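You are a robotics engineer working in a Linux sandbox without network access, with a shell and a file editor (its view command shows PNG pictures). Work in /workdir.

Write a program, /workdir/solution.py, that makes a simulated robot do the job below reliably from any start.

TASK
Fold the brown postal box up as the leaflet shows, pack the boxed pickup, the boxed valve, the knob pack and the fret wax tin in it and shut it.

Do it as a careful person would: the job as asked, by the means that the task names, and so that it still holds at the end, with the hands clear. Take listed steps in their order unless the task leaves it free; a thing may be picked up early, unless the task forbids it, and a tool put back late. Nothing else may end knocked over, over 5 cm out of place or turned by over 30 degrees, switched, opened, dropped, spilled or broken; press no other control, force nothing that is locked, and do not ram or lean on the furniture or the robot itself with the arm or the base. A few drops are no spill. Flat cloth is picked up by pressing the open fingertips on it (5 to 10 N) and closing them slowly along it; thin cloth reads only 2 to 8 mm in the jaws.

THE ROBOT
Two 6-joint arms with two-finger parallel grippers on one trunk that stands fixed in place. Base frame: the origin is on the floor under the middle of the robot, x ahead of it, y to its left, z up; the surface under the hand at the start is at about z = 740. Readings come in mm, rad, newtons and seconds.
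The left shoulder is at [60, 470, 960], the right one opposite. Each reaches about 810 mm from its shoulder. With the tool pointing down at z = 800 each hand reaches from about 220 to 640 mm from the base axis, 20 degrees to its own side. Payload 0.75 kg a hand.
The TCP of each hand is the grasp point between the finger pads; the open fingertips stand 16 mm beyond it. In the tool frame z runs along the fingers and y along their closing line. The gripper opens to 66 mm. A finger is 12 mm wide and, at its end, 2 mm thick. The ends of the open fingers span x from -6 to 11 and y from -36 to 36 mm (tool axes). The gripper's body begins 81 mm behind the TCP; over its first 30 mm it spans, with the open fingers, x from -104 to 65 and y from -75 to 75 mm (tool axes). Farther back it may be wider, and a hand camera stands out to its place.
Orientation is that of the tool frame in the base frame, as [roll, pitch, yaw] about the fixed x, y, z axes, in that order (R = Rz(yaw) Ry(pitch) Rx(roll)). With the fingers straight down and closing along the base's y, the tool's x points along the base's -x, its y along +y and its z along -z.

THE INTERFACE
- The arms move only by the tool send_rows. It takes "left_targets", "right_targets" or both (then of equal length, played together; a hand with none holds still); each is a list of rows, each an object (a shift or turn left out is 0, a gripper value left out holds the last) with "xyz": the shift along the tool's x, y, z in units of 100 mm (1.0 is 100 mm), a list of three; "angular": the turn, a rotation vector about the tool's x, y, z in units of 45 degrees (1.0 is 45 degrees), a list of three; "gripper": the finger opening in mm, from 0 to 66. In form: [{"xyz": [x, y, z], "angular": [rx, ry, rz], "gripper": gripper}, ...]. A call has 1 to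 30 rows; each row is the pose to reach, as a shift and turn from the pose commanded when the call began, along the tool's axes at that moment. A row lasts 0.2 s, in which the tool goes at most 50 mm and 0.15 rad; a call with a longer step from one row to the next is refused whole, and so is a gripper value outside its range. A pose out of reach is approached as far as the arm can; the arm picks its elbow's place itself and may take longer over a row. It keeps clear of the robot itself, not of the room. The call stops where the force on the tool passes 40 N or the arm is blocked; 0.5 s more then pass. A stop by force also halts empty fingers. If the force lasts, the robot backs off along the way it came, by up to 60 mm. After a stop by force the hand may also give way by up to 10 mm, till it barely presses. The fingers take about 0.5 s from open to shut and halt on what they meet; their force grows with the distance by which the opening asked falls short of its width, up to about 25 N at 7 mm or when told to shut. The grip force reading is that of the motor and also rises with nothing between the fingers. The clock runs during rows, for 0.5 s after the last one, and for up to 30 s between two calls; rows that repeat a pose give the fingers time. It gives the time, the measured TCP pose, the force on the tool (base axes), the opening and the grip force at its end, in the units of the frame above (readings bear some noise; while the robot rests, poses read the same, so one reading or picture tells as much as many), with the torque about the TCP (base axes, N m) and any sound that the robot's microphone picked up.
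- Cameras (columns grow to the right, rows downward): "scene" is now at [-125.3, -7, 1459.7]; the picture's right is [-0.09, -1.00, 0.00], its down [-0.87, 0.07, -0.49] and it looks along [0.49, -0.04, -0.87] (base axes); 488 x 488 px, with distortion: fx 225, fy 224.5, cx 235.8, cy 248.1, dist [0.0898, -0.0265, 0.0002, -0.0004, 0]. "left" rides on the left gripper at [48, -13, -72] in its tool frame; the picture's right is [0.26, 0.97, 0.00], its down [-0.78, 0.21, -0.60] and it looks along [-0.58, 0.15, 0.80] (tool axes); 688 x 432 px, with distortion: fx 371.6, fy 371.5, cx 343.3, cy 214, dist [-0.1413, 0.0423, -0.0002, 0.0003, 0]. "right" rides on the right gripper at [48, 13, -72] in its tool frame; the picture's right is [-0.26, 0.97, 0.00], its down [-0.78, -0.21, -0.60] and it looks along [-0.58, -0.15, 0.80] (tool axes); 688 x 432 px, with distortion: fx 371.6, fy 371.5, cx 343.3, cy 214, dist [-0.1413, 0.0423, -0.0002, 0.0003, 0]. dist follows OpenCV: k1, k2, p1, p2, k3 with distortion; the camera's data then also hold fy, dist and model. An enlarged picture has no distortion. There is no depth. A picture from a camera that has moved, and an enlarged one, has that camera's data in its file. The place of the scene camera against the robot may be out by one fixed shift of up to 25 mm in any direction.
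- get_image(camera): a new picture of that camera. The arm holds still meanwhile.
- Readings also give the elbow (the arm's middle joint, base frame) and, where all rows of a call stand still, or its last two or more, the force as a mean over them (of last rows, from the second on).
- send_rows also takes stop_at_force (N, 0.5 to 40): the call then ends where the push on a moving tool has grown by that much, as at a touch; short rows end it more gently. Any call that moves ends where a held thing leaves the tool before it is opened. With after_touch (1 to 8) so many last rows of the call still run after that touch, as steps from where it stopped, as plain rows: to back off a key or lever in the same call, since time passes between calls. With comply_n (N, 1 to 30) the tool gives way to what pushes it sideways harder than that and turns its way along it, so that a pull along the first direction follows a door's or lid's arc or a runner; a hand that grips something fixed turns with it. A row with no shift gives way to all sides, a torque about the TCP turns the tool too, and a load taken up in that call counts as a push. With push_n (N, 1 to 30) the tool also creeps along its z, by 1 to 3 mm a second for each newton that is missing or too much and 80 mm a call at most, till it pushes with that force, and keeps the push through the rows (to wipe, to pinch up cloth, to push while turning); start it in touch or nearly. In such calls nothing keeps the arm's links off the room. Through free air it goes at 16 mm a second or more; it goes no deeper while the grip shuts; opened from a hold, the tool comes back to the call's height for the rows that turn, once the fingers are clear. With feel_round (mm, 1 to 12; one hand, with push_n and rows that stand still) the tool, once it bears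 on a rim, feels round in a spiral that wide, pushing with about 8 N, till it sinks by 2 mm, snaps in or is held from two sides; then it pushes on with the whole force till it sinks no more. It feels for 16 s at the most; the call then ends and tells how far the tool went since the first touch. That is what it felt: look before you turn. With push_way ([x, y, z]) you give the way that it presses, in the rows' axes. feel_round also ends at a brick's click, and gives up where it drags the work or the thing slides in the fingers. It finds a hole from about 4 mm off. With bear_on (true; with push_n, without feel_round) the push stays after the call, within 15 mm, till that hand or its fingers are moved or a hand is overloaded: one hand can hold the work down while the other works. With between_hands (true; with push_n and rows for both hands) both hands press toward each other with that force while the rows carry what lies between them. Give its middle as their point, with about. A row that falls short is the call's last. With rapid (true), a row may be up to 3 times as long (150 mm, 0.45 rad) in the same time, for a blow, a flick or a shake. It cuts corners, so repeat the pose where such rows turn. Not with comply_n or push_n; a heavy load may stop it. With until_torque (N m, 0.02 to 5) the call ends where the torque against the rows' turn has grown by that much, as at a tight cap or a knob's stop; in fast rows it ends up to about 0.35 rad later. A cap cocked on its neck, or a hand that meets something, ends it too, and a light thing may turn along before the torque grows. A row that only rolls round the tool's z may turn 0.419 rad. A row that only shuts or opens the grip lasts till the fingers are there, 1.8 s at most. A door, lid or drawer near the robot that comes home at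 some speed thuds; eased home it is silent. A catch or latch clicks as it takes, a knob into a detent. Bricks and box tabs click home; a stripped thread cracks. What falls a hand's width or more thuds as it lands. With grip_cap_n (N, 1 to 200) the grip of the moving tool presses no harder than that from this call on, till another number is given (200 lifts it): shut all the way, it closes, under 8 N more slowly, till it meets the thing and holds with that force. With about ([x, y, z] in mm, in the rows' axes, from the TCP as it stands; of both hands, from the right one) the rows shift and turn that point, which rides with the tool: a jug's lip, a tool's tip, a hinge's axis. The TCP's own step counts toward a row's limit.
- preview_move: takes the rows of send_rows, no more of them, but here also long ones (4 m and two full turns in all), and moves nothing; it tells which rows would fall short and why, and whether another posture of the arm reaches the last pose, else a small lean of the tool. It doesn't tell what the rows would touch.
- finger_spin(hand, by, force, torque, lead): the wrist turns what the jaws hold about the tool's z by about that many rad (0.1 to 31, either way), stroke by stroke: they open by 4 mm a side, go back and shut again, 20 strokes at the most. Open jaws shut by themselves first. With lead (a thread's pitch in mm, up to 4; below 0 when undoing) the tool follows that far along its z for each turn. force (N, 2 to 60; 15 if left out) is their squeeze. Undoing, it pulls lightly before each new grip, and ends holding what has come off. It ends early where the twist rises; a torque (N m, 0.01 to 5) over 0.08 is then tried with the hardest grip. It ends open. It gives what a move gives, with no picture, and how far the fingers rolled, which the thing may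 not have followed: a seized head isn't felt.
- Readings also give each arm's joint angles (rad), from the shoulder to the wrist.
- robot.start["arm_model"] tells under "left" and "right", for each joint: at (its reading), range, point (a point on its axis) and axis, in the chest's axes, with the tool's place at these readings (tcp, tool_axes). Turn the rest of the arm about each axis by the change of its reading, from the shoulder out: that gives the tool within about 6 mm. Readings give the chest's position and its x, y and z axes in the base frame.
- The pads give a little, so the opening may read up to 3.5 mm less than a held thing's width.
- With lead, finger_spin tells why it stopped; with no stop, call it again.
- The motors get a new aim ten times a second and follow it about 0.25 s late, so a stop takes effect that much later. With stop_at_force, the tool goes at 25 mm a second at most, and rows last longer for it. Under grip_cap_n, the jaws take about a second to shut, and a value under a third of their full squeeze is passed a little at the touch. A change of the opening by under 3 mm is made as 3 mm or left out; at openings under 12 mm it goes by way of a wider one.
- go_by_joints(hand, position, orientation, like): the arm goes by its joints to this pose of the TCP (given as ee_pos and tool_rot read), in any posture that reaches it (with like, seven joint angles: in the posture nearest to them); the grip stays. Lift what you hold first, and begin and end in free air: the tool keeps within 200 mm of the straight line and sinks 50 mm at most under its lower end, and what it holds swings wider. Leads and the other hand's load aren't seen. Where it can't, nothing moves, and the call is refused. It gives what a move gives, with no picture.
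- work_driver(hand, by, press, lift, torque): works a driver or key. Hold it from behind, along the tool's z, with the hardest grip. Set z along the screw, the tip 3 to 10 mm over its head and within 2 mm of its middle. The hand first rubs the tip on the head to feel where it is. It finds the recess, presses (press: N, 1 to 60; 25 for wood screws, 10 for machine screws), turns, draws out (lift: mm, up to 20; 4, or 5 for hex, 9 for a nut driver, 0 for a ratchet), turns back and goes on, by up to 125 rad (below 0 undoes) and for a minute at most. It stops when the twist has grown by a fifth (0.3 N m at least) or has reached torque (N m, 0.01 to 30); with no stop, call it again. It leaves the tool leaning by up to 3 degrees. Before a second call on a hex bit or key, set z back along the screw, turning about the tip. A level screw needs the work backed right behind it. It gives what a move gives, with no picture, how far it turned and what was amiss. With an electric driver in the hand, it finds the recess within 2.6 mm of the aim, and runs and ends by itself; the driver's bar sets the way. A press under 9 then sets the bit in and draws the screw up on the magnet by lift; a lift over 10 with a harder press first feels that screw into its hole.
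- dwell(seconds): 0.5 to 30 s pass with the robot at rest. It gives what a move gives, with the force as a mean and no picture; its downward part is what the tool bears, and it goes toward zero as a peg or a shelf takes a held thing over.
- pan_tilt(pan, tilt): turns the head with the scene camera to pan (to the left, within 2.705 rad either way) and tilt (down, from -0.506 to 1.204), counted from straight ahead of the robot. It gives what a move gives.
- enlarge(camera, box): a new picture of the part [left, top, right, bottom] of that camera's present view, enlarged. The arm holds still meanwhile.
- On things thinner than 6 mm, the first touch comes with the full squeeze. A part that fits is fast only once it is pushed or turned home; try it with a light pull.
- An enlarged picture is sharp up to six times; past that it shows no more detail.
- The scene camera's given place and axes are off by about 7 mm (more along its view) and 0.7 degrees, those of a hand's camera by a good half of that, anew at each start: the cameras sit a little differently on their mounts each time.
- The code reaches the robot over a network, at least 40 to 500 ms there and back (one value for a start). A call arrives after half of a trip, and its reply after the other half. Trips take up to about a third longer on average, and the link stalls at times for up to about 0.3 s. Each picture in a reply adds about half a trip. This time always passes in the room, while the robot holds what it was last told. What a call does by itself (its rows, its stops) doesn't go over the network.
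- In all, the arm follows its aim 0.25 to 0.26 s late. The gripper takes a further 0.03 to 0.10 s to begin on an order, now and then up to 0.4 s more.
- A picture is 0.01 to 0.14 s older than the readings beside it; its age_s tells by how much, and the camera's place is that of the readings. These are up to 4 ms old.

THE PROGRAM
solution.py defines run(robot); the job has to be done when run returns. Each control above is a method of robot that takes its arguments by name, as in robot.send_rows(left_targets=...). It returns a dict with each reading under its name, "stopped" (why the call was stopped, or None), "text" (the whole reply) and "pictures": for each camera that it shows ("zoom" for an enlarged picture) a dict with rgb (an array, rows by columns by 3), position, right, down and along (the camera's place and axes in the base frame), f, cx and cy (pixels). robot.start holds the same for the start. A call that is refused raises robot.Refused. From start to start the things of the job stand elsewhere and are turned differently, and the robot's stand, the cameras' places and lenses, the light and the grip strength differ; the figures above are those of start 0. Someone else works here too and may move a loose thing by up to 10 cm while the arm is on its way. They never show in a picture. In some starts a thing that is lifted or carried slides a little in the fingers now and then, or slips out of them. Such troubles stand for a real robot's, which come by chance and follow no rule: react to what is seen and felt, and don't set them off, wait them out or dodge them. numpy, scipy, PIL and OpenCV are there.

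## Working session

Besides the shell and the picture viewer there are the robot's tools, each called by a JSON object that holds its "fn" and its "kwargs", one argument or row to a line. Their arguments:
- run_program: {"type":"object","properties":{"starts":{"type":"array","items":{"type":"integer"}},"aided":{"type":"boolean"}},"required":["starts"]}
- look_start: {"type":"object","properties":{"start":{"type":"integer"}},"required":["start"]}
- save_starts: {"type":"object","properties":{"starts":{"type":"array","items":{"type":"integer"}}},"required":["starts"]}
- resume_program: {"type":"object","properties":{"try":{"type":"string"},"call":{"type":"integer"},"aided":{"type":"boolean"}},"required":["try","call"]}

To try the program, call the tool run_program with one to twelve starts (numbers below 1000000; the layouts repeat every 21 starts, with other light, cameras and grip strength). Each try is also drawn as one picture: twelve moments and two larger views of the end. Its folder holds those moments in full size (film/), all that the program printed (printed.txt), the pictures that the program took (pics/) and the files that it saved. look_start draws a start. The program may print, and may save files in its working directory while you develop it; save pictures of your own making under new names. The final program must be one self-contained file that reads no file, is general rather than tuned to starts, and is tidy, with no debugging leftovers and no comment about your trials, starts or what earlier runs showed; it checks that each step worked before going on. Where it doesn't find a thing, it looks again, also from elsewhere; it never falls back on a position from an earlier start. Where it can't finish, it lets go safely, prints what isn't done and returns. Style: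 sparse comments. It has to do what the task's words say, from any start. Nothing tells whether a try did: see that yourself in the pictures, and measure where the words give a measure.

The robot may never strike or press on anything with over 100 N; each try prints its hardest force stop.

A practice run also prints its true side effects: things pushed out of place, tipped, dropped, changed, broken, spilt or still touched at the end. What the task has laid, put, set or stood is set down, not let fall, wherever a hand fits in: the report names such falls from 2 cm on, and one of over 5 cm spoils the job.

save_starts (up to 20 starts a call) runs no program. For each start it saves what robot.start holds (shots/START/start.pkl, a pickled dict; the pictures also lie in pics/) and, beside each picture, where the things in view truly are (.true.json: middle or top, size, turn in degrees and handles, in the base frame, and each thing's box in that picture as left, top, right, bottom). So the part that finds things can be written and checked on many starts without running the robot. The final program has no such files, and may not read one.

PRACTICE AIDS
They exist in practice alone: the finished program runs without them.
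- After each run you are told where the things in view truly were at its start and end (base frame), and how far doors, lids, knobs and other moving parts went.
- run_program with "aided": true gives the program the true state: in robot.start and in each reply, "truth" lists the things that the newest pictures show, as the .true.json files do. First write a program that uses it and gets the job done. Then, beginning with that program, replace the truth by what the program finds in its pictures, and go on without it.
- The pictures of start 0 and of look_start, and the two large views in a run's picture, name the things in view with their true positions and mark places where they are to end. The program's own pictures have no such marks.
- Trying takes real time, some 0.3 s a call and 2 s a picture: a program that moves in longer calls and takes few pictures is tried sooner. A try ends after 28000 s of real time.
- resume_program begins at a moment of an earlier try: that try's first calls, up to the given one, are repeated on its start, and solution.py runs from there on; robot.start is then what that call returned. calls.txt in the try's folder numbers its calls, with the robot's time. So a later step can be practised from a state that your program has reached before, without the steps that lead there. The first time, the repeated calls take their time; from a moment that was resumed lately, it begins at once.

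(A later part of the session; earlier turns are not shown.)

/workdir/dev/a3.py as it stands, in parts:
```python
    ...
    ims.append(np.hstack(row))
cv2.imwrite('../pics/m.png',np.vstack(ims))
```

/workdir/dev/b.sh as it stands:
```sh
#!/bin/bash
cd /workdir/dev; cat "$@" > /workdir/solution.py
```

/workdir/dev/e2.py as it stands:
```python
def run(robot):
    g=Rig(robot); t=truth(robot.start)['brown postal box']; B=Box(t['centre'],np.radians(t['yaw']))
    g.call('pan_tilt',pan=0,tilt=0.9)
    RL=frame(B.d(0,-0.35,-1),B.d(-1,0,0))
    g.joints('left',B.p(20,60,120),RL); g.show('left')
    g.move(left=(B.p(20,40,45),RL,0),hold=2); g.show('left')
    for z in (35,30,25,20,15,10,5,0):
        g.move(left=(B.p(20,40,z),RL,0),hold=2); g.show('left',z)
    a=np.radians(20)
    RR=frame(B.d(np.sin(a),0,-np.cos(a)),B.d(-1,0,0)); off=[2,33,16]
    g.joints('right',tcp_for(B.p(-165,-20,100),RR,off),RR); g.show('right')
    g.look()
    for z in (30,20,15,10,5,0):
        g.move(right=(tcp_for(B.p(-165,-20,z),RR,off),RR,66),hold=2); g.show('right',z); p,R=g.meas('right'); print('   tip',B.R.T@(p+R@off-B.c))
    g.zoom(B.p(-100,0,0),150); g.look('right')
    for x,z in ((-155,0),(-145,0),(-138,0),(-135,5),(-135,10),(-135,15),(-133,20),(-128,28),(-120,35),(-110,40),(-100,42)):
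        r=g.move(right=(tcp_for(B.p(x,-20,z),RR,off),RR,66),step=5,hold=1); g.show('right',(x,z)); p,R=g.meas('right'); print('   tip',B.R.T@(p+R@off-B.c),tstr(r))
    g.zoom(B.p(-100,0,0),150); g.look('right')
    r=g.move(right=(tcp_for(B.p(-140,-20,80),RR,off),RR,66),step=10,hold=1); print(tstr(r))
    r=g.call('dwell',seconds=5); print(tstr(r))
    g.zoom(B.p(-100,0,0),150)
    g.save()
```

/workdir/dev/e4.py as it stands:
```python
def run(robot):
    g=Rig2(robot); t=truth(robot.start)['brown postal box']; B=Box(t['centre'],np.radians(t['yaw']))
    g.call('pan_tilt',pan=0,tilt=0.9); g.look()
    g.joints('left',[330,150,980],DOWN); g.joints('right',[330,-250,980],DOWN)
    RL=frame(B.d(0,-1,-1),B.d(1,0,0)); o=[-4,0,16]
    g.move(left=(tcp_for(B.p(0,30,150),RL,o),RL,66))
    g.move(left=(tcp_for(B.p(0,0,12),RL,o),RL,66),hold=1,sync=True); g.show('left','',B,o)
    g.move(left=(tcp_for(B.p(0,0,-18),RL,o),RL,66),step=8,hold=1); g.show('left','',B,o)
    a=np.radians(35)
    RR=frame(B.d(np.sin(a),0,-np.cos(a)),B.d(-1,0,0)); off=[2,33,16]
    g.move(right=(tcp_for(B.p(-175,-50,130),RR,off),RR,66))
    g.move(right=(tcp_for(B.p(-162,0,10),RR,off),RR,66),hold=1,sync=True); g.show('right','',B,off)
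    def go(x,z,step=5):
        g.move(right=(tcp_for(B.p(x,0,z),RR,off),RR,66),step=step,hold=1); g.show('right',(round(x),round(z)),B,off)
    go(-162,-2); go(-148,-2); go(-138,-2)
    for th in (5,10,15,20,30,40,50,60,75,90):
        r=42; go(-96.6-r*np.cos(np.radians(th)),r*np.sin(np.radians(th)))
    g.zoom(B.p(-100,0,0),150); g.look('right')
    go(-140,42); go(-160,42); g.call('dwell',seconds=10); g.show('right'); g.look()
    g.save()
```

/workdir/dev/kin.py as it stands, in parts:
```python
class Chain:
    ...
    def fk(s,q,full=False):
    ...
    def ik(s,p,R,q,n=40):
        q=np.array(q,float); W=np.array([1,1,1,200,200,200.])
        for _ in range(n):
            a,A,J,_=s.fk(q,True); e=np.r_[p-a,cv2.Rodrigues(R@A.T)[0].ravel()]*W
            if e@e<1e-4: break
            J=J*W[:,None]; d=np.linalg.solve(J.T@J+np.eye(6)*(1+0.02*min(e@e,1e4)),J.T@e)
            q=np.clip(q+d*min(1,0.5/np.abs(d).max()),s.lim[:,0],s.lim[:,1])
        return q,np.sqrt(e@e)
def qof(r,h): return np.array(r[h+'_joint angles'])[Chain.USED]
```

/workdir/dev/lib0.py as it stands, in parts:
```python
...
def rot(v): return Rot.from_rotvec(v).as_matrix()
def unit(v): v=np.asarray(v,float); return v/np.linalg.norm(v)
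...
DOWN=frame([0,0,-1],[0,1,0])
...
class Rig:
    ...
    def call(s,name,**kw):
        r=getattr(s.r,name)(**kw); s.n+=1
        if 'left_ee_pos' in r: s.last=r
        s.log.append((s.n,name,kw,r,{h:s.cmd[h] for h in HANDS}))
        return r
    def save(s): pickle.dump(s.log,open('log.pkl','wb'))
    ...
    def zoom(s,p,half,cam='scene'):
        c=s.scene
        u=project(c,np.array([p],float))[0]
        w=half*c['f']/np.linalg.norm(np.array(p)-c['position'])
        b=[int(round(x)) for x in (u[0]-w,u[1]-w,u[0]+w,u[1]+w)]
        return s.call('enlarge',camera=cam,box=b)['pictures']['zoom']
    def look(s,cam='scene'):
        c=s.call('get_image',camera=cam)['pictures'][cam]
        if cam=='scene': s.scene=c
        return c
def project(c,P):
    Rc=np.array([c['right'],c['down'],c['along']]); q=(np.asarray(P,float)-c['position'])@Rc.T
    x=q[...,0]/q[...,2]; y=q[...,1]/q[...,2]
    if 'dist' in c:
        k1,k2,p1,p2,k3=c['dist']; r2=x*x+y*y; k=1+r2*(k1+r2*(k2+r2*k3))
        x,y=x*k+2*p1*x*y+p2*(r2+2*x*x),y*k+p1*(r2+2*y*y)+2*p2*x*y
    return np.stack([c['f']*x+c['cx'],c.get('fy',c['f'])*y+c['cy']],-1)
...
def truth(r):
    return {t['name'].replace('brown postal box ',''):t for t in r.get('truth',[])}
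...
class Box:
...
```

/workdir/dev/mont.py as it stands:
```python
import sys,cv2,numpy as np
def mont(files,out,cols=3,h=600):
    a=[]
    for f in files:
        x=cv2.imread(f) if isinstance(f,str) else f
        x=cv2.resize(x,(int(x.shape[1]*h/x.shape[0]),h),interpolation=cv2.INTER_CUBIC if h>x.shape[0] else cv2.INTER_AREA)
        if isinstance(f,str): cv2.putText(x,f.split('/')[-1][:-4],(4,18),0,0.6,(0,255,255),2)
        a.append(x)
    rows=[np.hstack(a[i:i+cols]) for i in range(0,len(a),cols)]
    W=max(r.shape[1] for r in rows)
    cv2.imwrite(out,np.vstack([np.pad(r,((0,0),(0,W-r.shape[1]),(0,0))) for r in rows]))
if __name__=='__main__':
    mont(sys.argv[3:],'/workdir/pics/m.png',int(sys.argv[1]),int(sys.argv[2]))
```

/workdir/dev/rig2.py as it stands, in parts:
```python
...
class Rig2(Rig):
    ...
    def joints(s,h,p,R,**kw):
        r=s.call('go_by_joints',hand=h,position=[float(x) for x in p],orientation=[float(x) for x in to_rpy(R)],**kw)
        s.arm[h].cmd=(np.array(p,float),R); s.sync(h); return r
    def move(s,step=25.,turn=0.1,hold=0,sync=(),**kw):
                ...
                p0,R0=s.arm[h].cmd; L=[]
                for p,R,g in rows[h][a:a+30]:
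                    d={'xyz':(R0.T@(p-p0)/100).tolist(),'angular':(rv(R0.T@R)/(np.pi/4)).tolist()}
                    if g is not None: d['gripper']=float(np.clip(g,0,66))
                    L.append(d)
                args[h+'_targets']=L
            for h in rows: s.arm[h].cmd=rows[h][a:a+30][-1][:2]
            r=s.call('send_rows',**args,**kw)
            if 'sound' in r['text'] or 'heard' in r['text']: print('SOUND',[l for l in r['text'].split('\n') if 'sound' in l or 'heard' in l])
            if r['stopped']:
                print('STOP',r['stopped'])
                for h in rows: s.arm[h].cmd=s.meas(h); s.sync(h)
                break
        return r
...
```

{"fn": "run_program", "kwargs": {
  "starts": [0],
  "aided": true
}}

```text
start 0: the program ran to its end; ended at 54 s after 28 calls; force stops 0; side effects: spares box is still touched; picture: runs/008_start0/film.png
truly, at the start (base frame, mm): brown postal box middle [436.0, -85.0, 741.0], turned 2.0 degrees; boxed pickup middle [492.0, -532.0, 752.0], turned 61.0 degrees; brown postal box inside top [436.0, -83.0, 743.0], turned 2.0 degrees; boxed valve middle [292.0, -380.0, 753.0], turned 47.0 degrees; knob pack middle [282.0, 264.0, 751.0], turned 91.0 degrees; fret wax tin middle [428.0, 317.0, 750.0], turned -113.0 degrees; brown postal box left lid wing middle [316.0, 125.0, 741.0], turned to 0.0 degrees (shut 90.0, open 0.0); brown postal box left back ear middle [309.0, 18.0, 741.0], turned to 0.0 degrees (shut 90.0, open 0.0); brown postal box lid middle [428.0, 126.0, 741.0], turned to 0.0 degrees (shut 90.0, open 0.0); brown postal box back wall middle [432.0, 23.0, 741.0], turned to -0.0 degrees (shut 90.0, open 0.0); brown postal box inner wall middle [443.0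, -252.0, 741.0], turned to -0.0 degrees (shut 90.0, open 0.0); brown postal box wall top middle [442.0, -223.0, 741.0], turned to -0.0 degrees (shut 90.0, open 0.0); brown postal box lid flap middle [424.0, 225.0, 741.0], turned to 0.0 degrees (shut 90.0, open 0.0); brown postal box left side middle [313.0, -90.0, 741.0], turned to 0.0 degrees (shut 90.0, open 0.0); brown postal box front wall middle [440.0, -193.0, 741.0], turned to -0.0 degrees (shut 90.0, open 0.0); brown postal box right lid wing middle [540.0, 134.0, 741.0], turned to 0.0 degrees (shut 90.0, open 0.0)
truly, at the end (base frame, mm): brown postal box middle [437.0, -86.0, 741.0], turned 2.0 degrees; boxed pickup middle [492.0, -532.0, 752.0], turned 61.0 degrees; brown postal box inside top [436.0, -84.0, 743.0], turned 2.0 degrees; boxed valve middle [292.0, -380.0, 753.0], turned 47.0 degrees; knob pack middle [282.0, 264.0, 751.0], turned 91.0 degrees; fret wax tin middle [428.0, 317.0, 750.0], turned -113.0 degrees; brown postal box back wall middle [432.0, 22.0, 741.0], turned to 0.0 degrees (shut 90.0, open 0.0); brown postal box left side middle [313.0, -91.0, 741.0], turned to 0.0 degrees (shut 90.0, open 0.0); brown postal box right side middle [560.0, -81.0, 741.0], turned to 0.0 degrees (shut 90.0, open 0.0); brown postal box front wall middle [441.0, -194.0, 741.0], turned to 0.0 degrees (shut 90.0, open 0.0); brown postal box left front ear middle [318.0, -198.0, 742.0], turned to 0.0 degrees (shut 90.0, open 0.0); brown postal box wall top middle [442.0, -224.0, 742.0], turned to -0.0 degrees (shut 90.0, open 0.0); brown postal box right back ear middle [555.0, 27.0, 742.0], turned to 0.0 degrees (shut 90.0, open 0.0); brown postal box right front ear middle [564.0, -188.0, 742.0],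 turned to -0.0 degrees (shut 90.0, open 0.0); brown postal box left back ear middle [309.0, 17.0, 742.0], turned to 0.0 degrees (shut 90.0, open 0.0); brown postal box inner wall middle [443.0, -253.0, 742.0], turned to -0.0 degrees (shut 90.0, open 0.0)
truly, parts that move: brown postal box left lid wing turns from 90 (shut) to 0 (open) degrees: 0 at the start, 0 to 0 on the way, 0 at the end; brown postal box left back ear turns from 90 (shut) to 0 (open) degrees: 0 at the start, 0 to 0 on the way, 0 at the end; brown postal box lid turns from 90 (shut) to 0 (open) degrees: 0 at the start, 0 to 0 on the way, 0 at the end; brown postal box back wall turns from 90 (shut) to 0 (open) degrees: -0 at the start, -0 to -0 on the way, 0 at the end; brown postal box inner wall turns from 90 (shut) to 0 (open) degrees: -0 at the start, -0 to -0 on the way, -0 at the end; brown postal box wall top turns from 90 (shut) to 0 (open) degrees: -0 at the start, -0 to -0 on the way, -0 at the end; brown postal box lid flap turns from 90 (shut) to 0 (open) degrees: 0 at the start, 0 to 0 on the way, 0 at the end; brown postal box left side turns from 90 (shut) to 0 (open) degrees: 0 at the start, 0 to 0 on the way, 0 at the end
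[6]  l tip=[-0.2 -0.  10.7] d=[-0.2 -0.  -1.3] F=[-5.3  7.5  6.7] g=65.9 box=[437.0, -86.0, 741.0],2.0,0 
[7]  l tip=[  6.6 -10.9  10.7] d=[  6.6 -10.9  28.7] F=[-3.3  5.7 18.7] g=65.9 box=[437.0, -86.0, 741.0],2.0,0 
[9]  r tip=[-164.7   -8.4   30.5] d=[-2.7 -8.4 20.5] F=[-2.3 -4.4  2.9] g=65.9 box=[437.0, -86.0, 741.0],2.0,0 
[10] (-162, -2) r tip=[-164.7   -8.    30.5] d=[-2.7 -8.  32.5] F=[-1.2 -4.   3.6] g=65.9 box=[437.0, -86.0, 741.0],2.0,0 
[11] (-148, -2) r tip=[-150.1   -8.    30.1] d=[-2.1 -8.  32.1] F=[-3.  -5.2  1.9] g=65.9 box=[437.0, -86.0, 741.0],2.0,0 
[12] (-138, -2) r tip=[-140.    -8.7   29.6] d=[-2.  -8.7 31.6] F=[-3.4 -5.   2.9] g=65.9 box=[437.0, -86.0, 741.0],2.0,0 
[13] (-138, 4) r tip=[-140.7   -9.    35.4] d=[-2.2 -9.  31.7] F=[ 3.5  4.7 -5. ] g=65.9 box=[437.0, -86.0, 741.0],2.0,0 
[14] (-138, 7) r tip=[-140.8  -10.4   39. ] d=[ -2.9 -10.4  31.7] F=[ 1.3  3.6 -5.2] g=65.9 box=[437.0, -86.0, 741.0],2.0,0 
[15] (-137, 11) r tip=[-139.6  -11.2   41.9] d=[ -2.5 -11.2  31.1] F=[-0.7  0.4 -5.4] g=65.9 box=[437.0, -86.0, 741.0],2.0,0 
[16] (-136, 14) r tip=[-137.1   -8.    47.8] d=[-1.1 -8.  33.5] F=[-0.6  0.1 -4.3] g=65.9 box=[437.0, -86.0, 741.0],2.0,0 
[17] (-133, 21) r tip=[-134.9   -7.7   54.2] d=[-1.9 -7.7 33.2] F=[-0.6  0.6 -5. ] g=65.9 box=[437.0, -86.0, 741.0],2.0,0 
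[18] (-129, 27) r tip=[-131.4   -7.    60.2] d=[-2.6 -7.  33.2] F=[-0.9  0.5 -4.4] g=65.9 box=[437.0, -86.0, 741.0],2.0,0 
[19] (-124, 32) r tip=[-125.5   -7.8   65.2] d=[-1.9 -7.8 33. ] F=[-0.3 -0.5 -4.9] g=65.9 box=[437.0, -86.0, 741.0],2.0,0 
[20] (-118, 36) r tip=[-119.3   -8.3   69.3] d=[-1.7 -8.3 32.9] F=[-0.1  0.6 -5. ] g=65.9 box=[437.0, -86.0, 741.0],2.0,0 
[21] (-107, 41) r tip=[-108.5   -8.2   74.9] d=[-1.  -8.2 34.4] F=[-0.3 -0.5 -2.8] g=65.9 box=[437.0, -86.0, 741.0],2.0,0 
[22] (-97, 42) r tip=[-100.    -9.1   72.8] d=[-3.4 -9.1 30.8] F=[-3.7 -6.3  2.1] g=65.9 box=[437.0, -86.0, 741.0],2.0,0 
[25] (-140, 42) r tip=[-141.9   -8.7   74.4] d=[-1.9 -8.7 32.4] F=[ 3.6  6.3 -3.3] g=65.9 box=[437.0, -86.0, 741.0],2.0,0 
[26] (-160, 42) r tip=[-162.    -8.7   75. ] d=[-2.  -8.7 33. ] F=[ 2.7  7.2 -2.8] g=65.9 box=[437.0, -86.0, 741.0],2.0,0 
[27]  r tip=[300.5 -96.6 835.1] d=[-2.5 -9.  34.2] F=[ 1.7  3.7 -2.4] g=65.9 box=[437.0, -86.0, 741.0],2.0,0
```

```bash
cd /workdir/dev; python3 - <<'E'
import pickle
log=pickle.load(open('../runs/008_start0/log.pkl','rb'))
for l in log:
    x=[t for t in l[3]['text'].split('\n') if not t.startswith(('left_','right_','t:','chest','head','left joints','right joints'))]
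    print(l[0],l[1],x,l[3]['stopped'])
    if l[0]>11: break
E
python3 mont.py 2 450 ../runs/008_start0/pics/*zoom.png $(ls ../runs/008_start0/pics/*scene.png | tail -1)
```

```text
1 pan_tilt [] None
2 get_image ['taken'] None
3 go_by_joints [] None
4 go_by_joints [] None
5 send_rows [] None
6 send_rows [] None
7 send_rows [] None
8 send_rows [] None
9 send_rows ["right hand out of reach, approached as far as the arm can: row 6 (row 6: the arm would meet the robot's body; short by 23.0 mm and 0.0 rad)"] None
10 send_rows ["right hand out of reach, approached as far as the arm can: row 1 (row 1: the arm would meet the robot's body; short by 4.0 mm and 0.0 rad)"] None
11 send_rows [] None
12 send_rows [] None
```

View /workdir/pics/m.png

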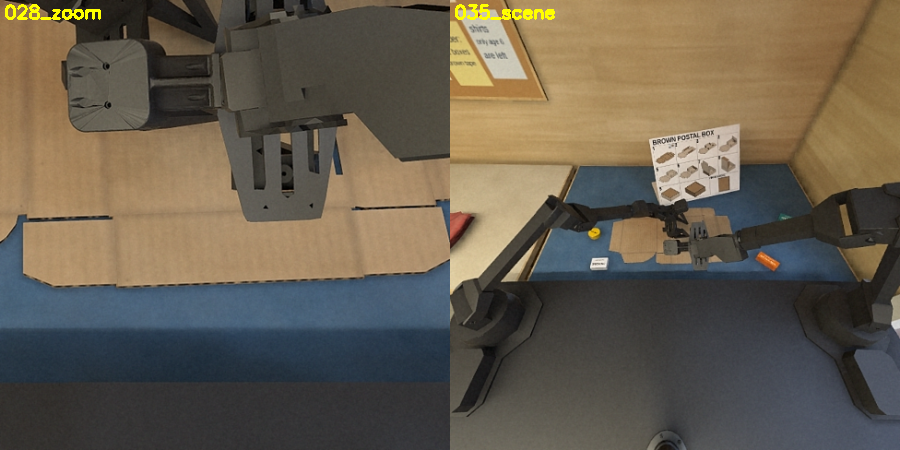

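```bash
cd /workdir/dev; cat > top.py <<'E'
exec(open('lib0.py').read())
ims=[]
for s in range(20):
    st=pickle.load(open(f'../shots/{s}/start.pkl','rb')); c=st['pictures']['scene']
    S=0.36
    X,Y=np.meshgrid(np.arange(1000,100,-1/S),np.arange(700,-700,-1/S),indexing='ij')
    u=project(c,np.stack([X,Y,0*X+740],-1)).astype(np.float32)
    im=cv2.remap(c['rgb'],u[...,0],u[...,1],cv2.INTER_CUBIC)[...,::-1].copy()
    for x in range(200,1000,100):
        cv2.putText(im,str(x),(0,int((1000-x)*S)+4),0,0.35,(0,255,255))
        for y in range(-600,700,100): cv2.circle(im,(int((700-y)*S),int((1000-x)*S)),1,(0,255,255),-1)
    cv2.putText(im,str(s),(40,18),0,0.6,(0,0,255),2)
    ims.append(im)
cv2.imwrite('../pics/m.png',np.vstack([np.hstack(ims[i*4:i*4+4]) for i in range(5)]))
E
python3 top.py
```

```text
(no output)
```

View /workdir/pics/m.png

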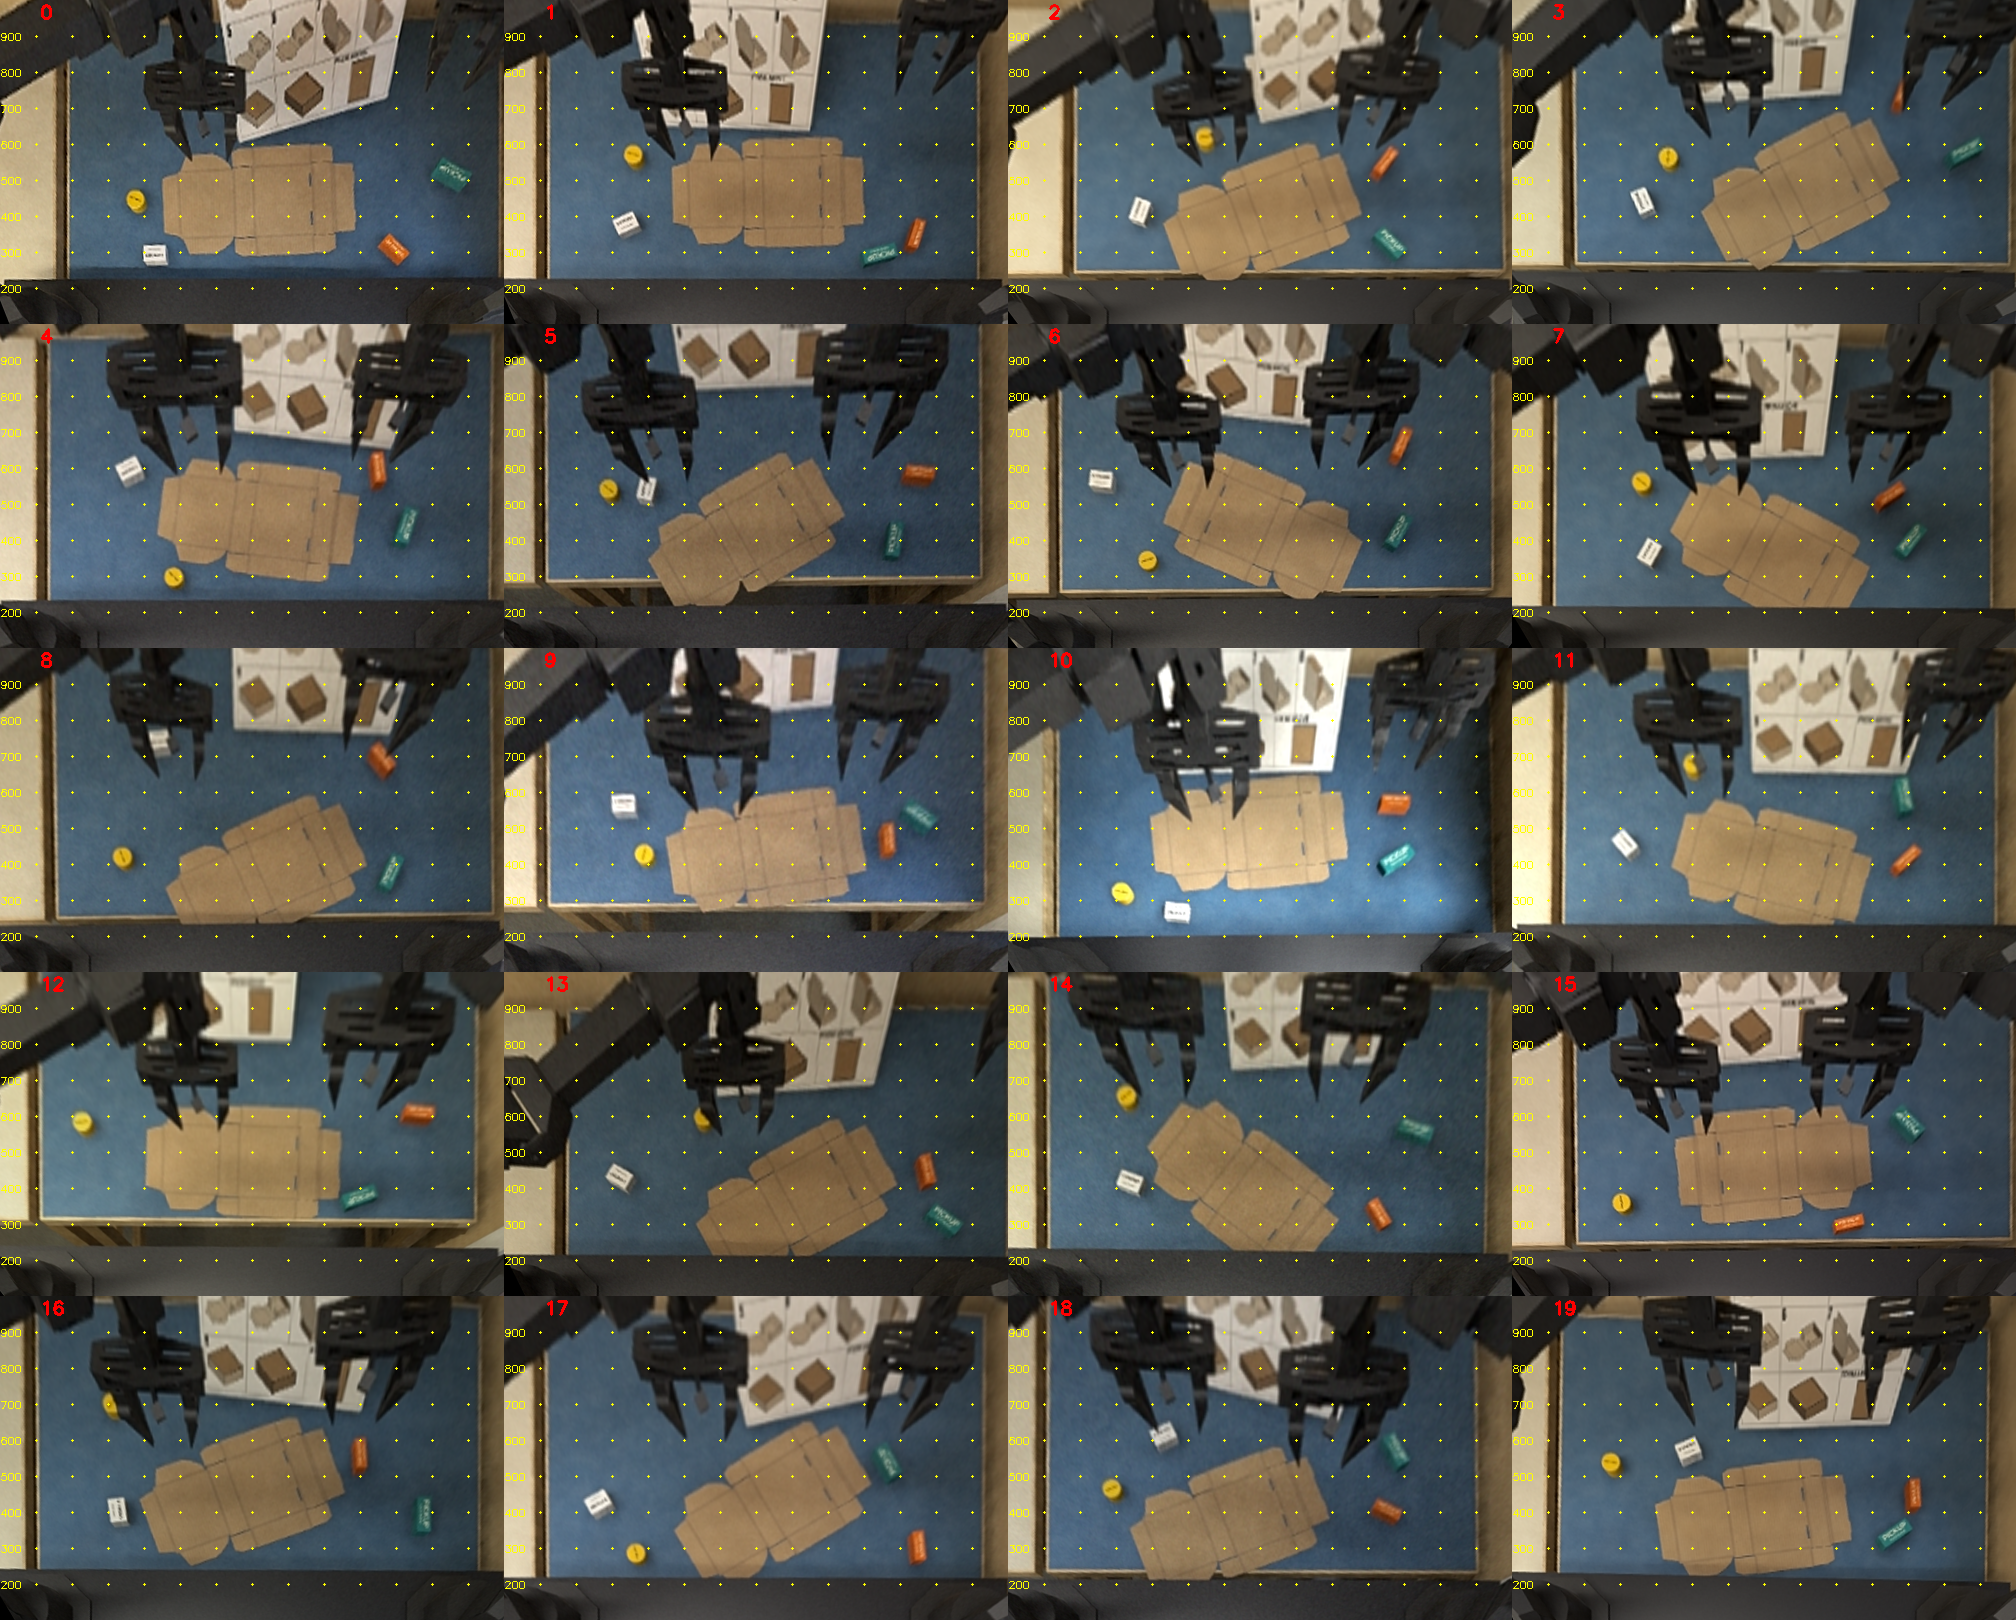

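```bash
cd /workdir/dev
python3 - <<'E'
s=open('e4.py').read()
s=s.replace("a=np.radians(35)","a=np.radians(20)")
s=s.replace("    g.save()","""    g.save()""")
open('e4.py','w').write(s)
s=open('rig2.py').read()
s=s.replace("""            if 'sound' in r['text'] or 'heard' in r['text']: print('SOUND',[l for l in r['text'].split('\\n') if 'sound' in l or 'heard' in l])
""","""            x=[t for t in r['text'].split('\\n') if not t.startswith(('left_','right_','t:','chest','head','left joints','right joints'))]
            if x: print('NOTE',s.n,x)
""")
open('rig2.py','w').write(s)
E
./b.sh lib0.py kin.py rig2.py e4.py; python3 fake.py 0 | grep -c -i miss
```

```text
0
```

{"fn": "run_program", "kwargs": {
  "starts": [0],
  "aided": true
}}

```text
start 0: the program ran to its end; ended at 55 s after 28 calls; force stops 0; side effects: spares box is still touched; picture: runs/009_start0/film.png
truly, at the start (base frame, mm): brown postal box middle [436.0, -85.0, 741.0], turned 2.0 degrees; boxed pickup middle [492.0, -532.0, 752.0], turned 61.0 degrees; brown postal box inside top [436.0, -83.0, 743.0], turned 2.0 degrees; boxed valve middle [292.0, -380.0, 753.0], turned 47.0 degrees; knob pack middle [282.0, 264.0, 751.0], turned 91.0 degrees; fret wax tin middle [428.0, 317.0, 750.0], turned -113.0 degrees; brown postal box left lid wing middle [316.0, 125.0, 741.0], turned to 0.0 degrees (shut 90.0, open 0.0); brown postal box left back ear middle [309.0, 18.0, 741.0], turned to 0.0 degrees (shut 90.0, open 0.0); brown postal box lid middle [428.0, 126.0, 741.0], turned to 0.0 degrees (shut 90.0, open 0.0); brown postal box back wall middle [432.0, 23.0, 741.0], turned to -0.0 degrees (shut 90.0, open 0.0); brown postal box inner wall middle [443.0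, -252.0, 741.0], turned to -0.0 degrees (shut 90.0, open 0.0); brown postal box wall top middle [442.0, -223.0, 741.0], turned to -0.0 degrees (shut 90.0, open 0.0); brown postal box lid flap middle [424.0, 225.0, 741.0], turned to 0.0 degrees (shut 90.0, open 0.0); brown postal box left side middle [313.0, -90.0, 741.0], turned to 0.0 degrees (shut 90.0, open 0.0); brown postal box front wall middle [440.0, -193.0, 741.0], turned to -0.0 degrees (shut 90.0, open 0.0); brown postal box right lid wing middle [540.0, 134.0, 741.0], turned to 0.0 degrees (shut 90.0, open 0.0)
truly, at the end (base frame, mm): brown postal box middle [446.0, -84.0, 741.0], turned 2.0 degrees; brown postal box inside top [446.0, -82.0, 743.0], turned 2.0 degrees; boxed valve middle [292.0, -380.0, 753.0], turned 47.0 degrees; knob pack middle [282.0, 264.0, 751.0], turned 91.0 degrees; fret wax tin middle [428.0, 317.0, 750.0], turned -113.0 degrees; brown postal box left side middle [323.0, -88.0, 742.0], turned to 0.4 degrees (shut 90.0, open 0.0); brown postal box back wall middle [442.0, 24.0, 741.0], turned to 0.0 degrees (shut 90.0, open 0.0); brown postal box front wall middle [450.0, -192.0, 742.0], turned to 0.0 degrees (shut 90.0, open 0.0); brown postal box left front ear middle [327.0, -195.0, 742.0], turned to 0.0 degrees (shut 90.0, open 0.0); brown postal box right side middle [569.0, -80.0, 742.0], turned to 0.0 degrees (shut 90.0, open 0.0); brown postal box left back ear middle [319.0, 20.0, 742.0], turned to 0.1 degrees (shut 90.0, open 0.0); brown postal box wall top middle [451.0, -222.0, 742.0], turned to -0.0 degrees (shut 90.0, open 0.0); brown postal box right back ear middle [565.0, 28.0, 742.0], turned to 0.2 degrees (shut 90.0, open 0.0); brown postal box right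 front ear middle [572.0, -187.0, 742.0], turned to 0.0 degrees (shut 90.0, open 0.0); brown postal box inner wall middle [452.0, -251.0, 742.0], turned to -0.0 degrees (shut 90.0, open 0.0); brown postal box lid middle [439.0, 127.0, 742.0], turned to -0.0 degrees (shut 90.0, open 0.0)
truly, parts that move: brown postal box left lid wing turns from 90 (shut) to 0 (open) degrees: 0 at the start, 0 to 0 on the way, 0 at the end; brown postal box left back ear turns from 90 (shut) to 0 (open) degrees: 0 at the start, 0 to 0.1 on the way, 0.1 at the end; brown postal box lid turns from 90 (shut) to 0 (open) degrees: 0 at the start, 0 to 0 on the way, -0 at the end; brown postal box back wall turns from 90 (shut) to 0 (open) degrees: -0 at the start, -0 to -0 on the way, 0 at the end; brown postal box inner wall turns from 90 (shut) to 0 (open) degrees: -0 at the start, -0 to -0 on the way, -0 at the end; brown postal box wall top turns from 90 (shut) to 0 (open) degrees: -0 at the start, -0 to -0 on the way, -0 at the end; brown postal box lid flap turns from 90 (shut) to 0 (open) degrees: 0 at the start, 0 to 0 on the way, 0 at the end; brown postal box left side turns from 90 (shut) to 0 (open) degrees: 0 at the start, 0 to 0.4 on the way, 0.4 at the end
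[6]  l tip=[-0.4  0.1 11. ] d=[-0.4  0.1 -1. ] F=[-4.9  7.1  5.6] g=65.9 box=[436.0, -85.0, 741.0],2.0,0 
[7]  l tip=[  6.7 -10.8  10.8] d=[  6.7 -10.8  28.8] F=[-3.3  5.6 18.6] g=65.9 box=[436.0, -85.0, 741.0],2.0,0 
[9]  r tip=[-161.5    1.2    9.3] d=[ 0.5  1.2 -0.7] F=[-3.  -5.5  2.8] g=65.9 box=[436.0, -85.0, 741.0],2.0,0 
[10] (-162, -2) r tip=[-161.8    1.7    1.3] d=[0.2 1.7 3.3] F=[ -7.3 -10.2  12. ] g=65.9 box=[436.0, -85.0, 741.0],2.0,0 
[11] (-148, -2) r tip=[-156.     4.1    1.2] d=[-8.   4.1  3.2] F=[-13.6  -9.   11.7] g=65.9 box=[438.0, -85.0, 741.0],2.0,0 
[12] (-138, -2) r tip=[-149.3    6.4    1.1] d=[-11.3   6.4   3.1] F=[-14.7  -6.4  12. ] g=65.9 box=[444.0, -84.0, 741.0],2.0,0 
[13] (-138, 4) r tip=[-148.9    5.9    1.5] d=[-10.4   5.9  -2.1] F=[-3.4  9.3 -5.2] g=65.9 box=[445.0, -84.0, 741.0],2.0,0 
[14] (-138, 7) r tip=[-139.6    0.7    6.6] d=[-1.6  0.7 -0.7] F=[ 1.3  3.3 -3.7] g=65.9 box=[446.0, -84.0, 741.0],2.0,0 
[15] (-137, 11) r tip=[-137.    -0.1    9.8] d=[ 0.1 -0.1 -1.1] F=[-0.3 -0.5 -5.1] g=65.9 box=[446.0, -84.0, 741.0],2.0,0 
[16] (-136, 14) r tip=[-135.7    0.4   13.4] d=[ 0.4  0.4 -1. ] F=[-0.2 -0.3 -4.1] g=65.9 box=[446.0, -84.0, 741.0],2.0,0 
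[17] (-133, 21) r tip=[-133.2    0.3   21.1] d=[-0.2  0.3  0.1] F=[-1.4  0.  -5.6] g=65.9 box=[446.0, -84.0, 741.0],2.0,0 
[18] (-129, 27) r tip=[-129.3    0.1   26.7] d=[-0.5  0.1 -0.3] F=[ 0.3  1.1 -5.4] g=65.9 box=[446.0, -84.0, 741.0],2.0,0 
[19] (-124, 32) r tip=[-123.6    0.1   31.5] d=[ 0.   0.1 -0.7] F=[-0.6  0.3 -5.9] g=65.9 box=[446.0, -84.0, 741.0],2.0,0 
[20] (-118, 36) r tip=[-117.3    0.1   35.9] d=[ 0.3  0.1 -0.5] F=[ 0.4  0.9 -5. ] g=65.9 box=[446.0, -84.0, 741.0],2.0,0 
[21] (-107, 41) r tip=[-107.7    0.    39.8] d=[-0.2  0.  -0.8] F=[-3.1 -6.7  1.9] g=65.9 box=[446.0, -84.0, 741.0],2.0,0 
[22] (-97, 42) r tip=[-96.3  -0.6  40.9] d=[ 0.3 -0.6 -1.1] F=[-3.9 -6.2  1.6] g=65.9 box=[446.0, -84.0, 741.0],2.0,0 
[25] (-140, 42) r tip=[-139.8   -0.1   40.3] d=[ 0.2 -0.1 -1.7] F=[ 4.6  7.8 -3.5] g=65.9 box=[446.0, -84.0, 741.0],2.0,0 
[26] (-160, 42) r tip=[-160.    -0.1   40.3] d=[-0.  -0.1 -1.7] F=[ 3.4  7.2 -4.6] g=65.9 box=[446.0, -84.0, 741.0],2.0,0 
[27]  r tip=[306.3 -87.4 793.3] d=[-0.8  0.1 -0. ] F=[ 2.5  4.9 -2.2] g=65.9 box=[446.0, -84.0, 741.0],2.0,0
```

```bash
cd /workdir/dev; cat > a5.py <<'E'
exec(open('lib0.py').read()); exec(open('kin.py').read())
np.set_printoptions(precision=2)
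st=pickle.load(open(f'../shots/0/start.pkl','rb'))
for run,h,rng in (('004_start0','left',range(5,12)),('004_start0','right',range(17,33)),('009_start0','left',[6,7,11,12,13,14]),('009_start0','right',range(9,15))):
    log=pickle.load(open(f'../runs/{run}/log.pkl','rb'))
    ch=Chain(st['arm_model'][h],np.array([0,0,960.])); print(run,h)
    for n,name,kw,r,cmd in log:
        if n not in rng or name not in('send_rows',): continue
        q=qof(r,h); p,R,J,_=ch.fk(q,True); qc,e=ch.ik(*cmd[h],q); J=J.copy(); J[:3]/=1000
        tau=J.T@np.r_[r[h+'_ft_force'],r[h+'_torque']]
        print(n,np.round((qc-q)*1000).astype(int),tau,np.array(r[h+'_ee_pos']))
E
python3 a5.py
```

```text
004_start0 left
5 [ 0 -8 -7 11 -5 -8] [ 0.16  0.71  1.59 -0.04  1.62  0.06] [453.4 -39.8 762.2]
6 [  0  -7  -6  12  -6 -10] [ 0.29 -0.4   1.28  0.    1.91 -0.01] [453.3 -39.7 757.3]
7 [ 0  2 -7 10 -6 -9] [-1.01 -2.59 -0.04 -0.2   1.55 -0.01] [454.3 -40.9 757.2]
8 [  0   9 -11   7   0  -7] [-0.24 -6.95 -4.02  0.37 -0.82  0.03] [455.5 -42.8 757. ]
9 [  0  11 -19   5   5  -4] [ -1.19 -10.79  -6.6    0.32  -1.77  -0.02] [455.8 -43.6 757. ]
10 [  0  12 -26   2   7  -4] [ -0.88 -12.13  -7.26   0.56  -1.79   0.  ] [456.3 -44.6 756.9]
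11 [  2  12 -27   3   2  -5] [ -1.66 -10.54  -6.11   0.22  -1.34   0.03] [456.4 -44.7 756.9]
004_start0 right
17 [ 1 -3  0 -8 -6  9] [ 0.31 -0.87 -0.26  0.08  0.18  0.05] [ 296.7 -109.8  774.4]
18 [ 1 -2  0 -6 -5  7] [-0.06 -1.65 -1.03 -0.14  0.03  0.02] [ 296.5 -109.4  769.9]
19 [  1   3  -2  -9 -10  14] [ 0.58 -3.84 -0.7   0.06  0.73 -0.09] [ 296.5 -109.6  766.9]
22 [-16  10 -14 -13  -7  15] [ 2.32 -3.44  3.12  0.88  2.13 -0.27] [ 298.2 -108.4  766.8]
23 [-22   9 -14 -14  -7  12] [ 1.51 -1.23  1.87  0.38  1.03 -0.08] [ 305.8 -106.1  766.9]
24 [-27  10 -14 -18  -6   7] [ 3.57 -3.46  3.64  1.4   2.24 -0.15] [ 311.4 -104.8  766.9]
25 [-26   0 -14 -18  -1   1] [ 3.29 -0.94  3.25  1.34  1.32 -0.01] [ 313.3 -105.2  766.7]
26 [-19 -14 -11 -15   0   1] [ 1.86  1.23  2.78  0.72  0.77 -0.06] [ 315.8 -108.2  767.4]
27 [-15 -24 -11 -10   4  -2] [1.58 1.34 1.88 0.7  0.25 0.01] [ 316.9 -110.   767.5]
28 [-14 -33 -11 -10   4  -3] [1.96 1.93 2.08 0.83 0.16 0.01] [ 317.7 -111.3  768.2]
29 [-16 -45 -14 -13  -1   2] [ 2.38  2.86  2.16  0.94 -0.12 -0.04] [ 320.5 -114.   770.2]
30 [-18 -51 -18 -17  -5   7] [ 2.54  4.51  4.81  1.29  0.99 -0.14] [ 325.8 -115.8  773.8]
31 [ -3 -43 -10  -1   2   2] [ 0.46  2.54  1.76  0.35  0.08 -0.02] [ 345.6 -113.9  784.6]
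32 [ -3 -31 -11  -1   0  -1] [-0.14  1.3   1.33  0.11  0.32 -0.02] [ 356.  -111.8  791.1]
009_start0 left
6 [  2  -5 -15  -2  -2  -2] [ 0.31 -1.74  0.72 -0.03  1.24  0.04] [435.1 -70.8 759.4]
7 [  2  30   1 -22  -5 -27] [  0.05 -10.65  -4.63   1.42   1.     0.33] [442.2 -81.  758.6]
11 [  2  28   5 -23  -4 -25] [ 0.63 -9.39 -4.44  1.5   0.78  0.41] [442.7 -82.1 758.5]
12 [  2  27   5 -27  -4 -22] [ -0.06 -10.1   -5.09   1.59   0.46   0.41] [442.5 -82.4 758.6]
13 [  2  27   5 -27  -4 -22] [ -0.07 -10.54  -5.5    1.69   0.36   0.42] [442.5 -82.5 758.7]
14 [  2  27   6 -27  -4 -22] [  0.28 -10.65  -5.7    1.69   0.32   0.37] [442.6 -82.6 758.7]
009_start0 right
9 [ 3 -5 -8 -6 -4  7] [-0.33  0.05  2.03  0.22  1.28  0.01] [300.  -86.6 775.6]
10 [  2   3  -7 -10 -13  12] [ 0.24 -2.58  2.68  0.43  2.27 -0.17] [299.7 -86.  767.6]
11 [-20   6 -12 -20  -7  11] [ 2.93 -2.34  3.26  1.21  1.94 -0.11] [305.6 -83.1 767.2]
12 [-28   7 -11 -23  -6   4] [ 3.97 -2.79  2.51  1.37  1.58 -0.08] [312.3 -80.7 767.1]
13 [-19 -47   1 -17   3  -2] [ 3.68  1.14 -1.42  0.83 -1.71  0.08] [312.8 -81.2 767.5]
14 [ -7 -43 -11  -5   1  -3] [ 0.28  1.18 -0.37  0.15 -0.5   0.08] [322.1 -86.4 772.8]
```

```bash
cd /workdir/dev
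cat > e5.py <<'E'
def run(robot):
    g=Rig2(robot); rng=np.random.default_rng(2); t=truth(robot.start)['brown postal box']; B=Box(t['centre'],np.radians(t['yaw']))
    pickle.dump({k:v for k,v in robot.start.items() if k!='pictures'},open('start.pkl','wb'))
    g.call('pan_tilt',pan=0,tilt=0.9)
    for h,sg in (('left',1),('right',-1)): g.joints(h,[330,sg*330,980],DOWN)
    g.look()
    for p in ([436,-170,740],[436,0,740],[436,170,740]): g.zoom(p,160)
    for h,sg in (('left',1),('right',-1)):
        k=0
        while k<9:
            p=np.array([rng.uniform(350,520),rng.uniform(-150,150)+sg*30,rng.uniform(800,860)])
            R=rot([-sg*rng.uniform(0,.9),rng.uniform(-.5,.2),0])@rot([0,0,-sg*rng.uniform(-.3,1.9)])@DOWN
            q,e=g.arm[h].ch.ik(p,R,g.arm[h].qd)
            if e>1 or q[2]<0.5 or abs(q[4])<0.3 or abs(q[3])>1.6: continue
            k+=1
            g.move(**{h:(p,R)},hold=1); g.look(h)
            for j in range(3):
                d=unit(rng.normal(size=3)*[1,1,0.5])*20; w=rng.normal(size=3)*0.06
                g.move(**{h:[(p+d,rot(w)@R),(p,R)]},step=8,turn=0.04,hold=1); g.look(h)
        g.move(**{h:([330,sg*330,980],DOWN)})
    g.save()
E
./b.sh lib0.py kin.py rig2.py e5.py; python3 fake.py 0 | grep -c -i miss
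```

```text
164
Traceback (most recent call last):
  File "/workdir/dev/fake.py", line 32, in <module>
    import os; os.chdir('/tmp'); ns['run'](Fake(int(sys.argv[1])))
                                 ~~~~~~~~~^^^^^^^^^^^^^^^^^^^^^^^^
  File "<string>", line 200, in run
  File "<string>", line 171, in move
  File "<string>", line 20, in call
  File "/workdir/dev/fake.py", line 21, in send_rows
    assert np.linalg.norm(p-s.pose[h][0])<=50 and np.linalg.norm(rv(R@s.pose[h][1].T))<=0.15
           ^^^^^^^^^^^^^^^^^^^^^^^^^^^^^^^^^^^^^^^^^^^^^^^^^^^^^^^^^^^^^^^^^^^^^^^^^^^^^^^^^
AssertionError
```

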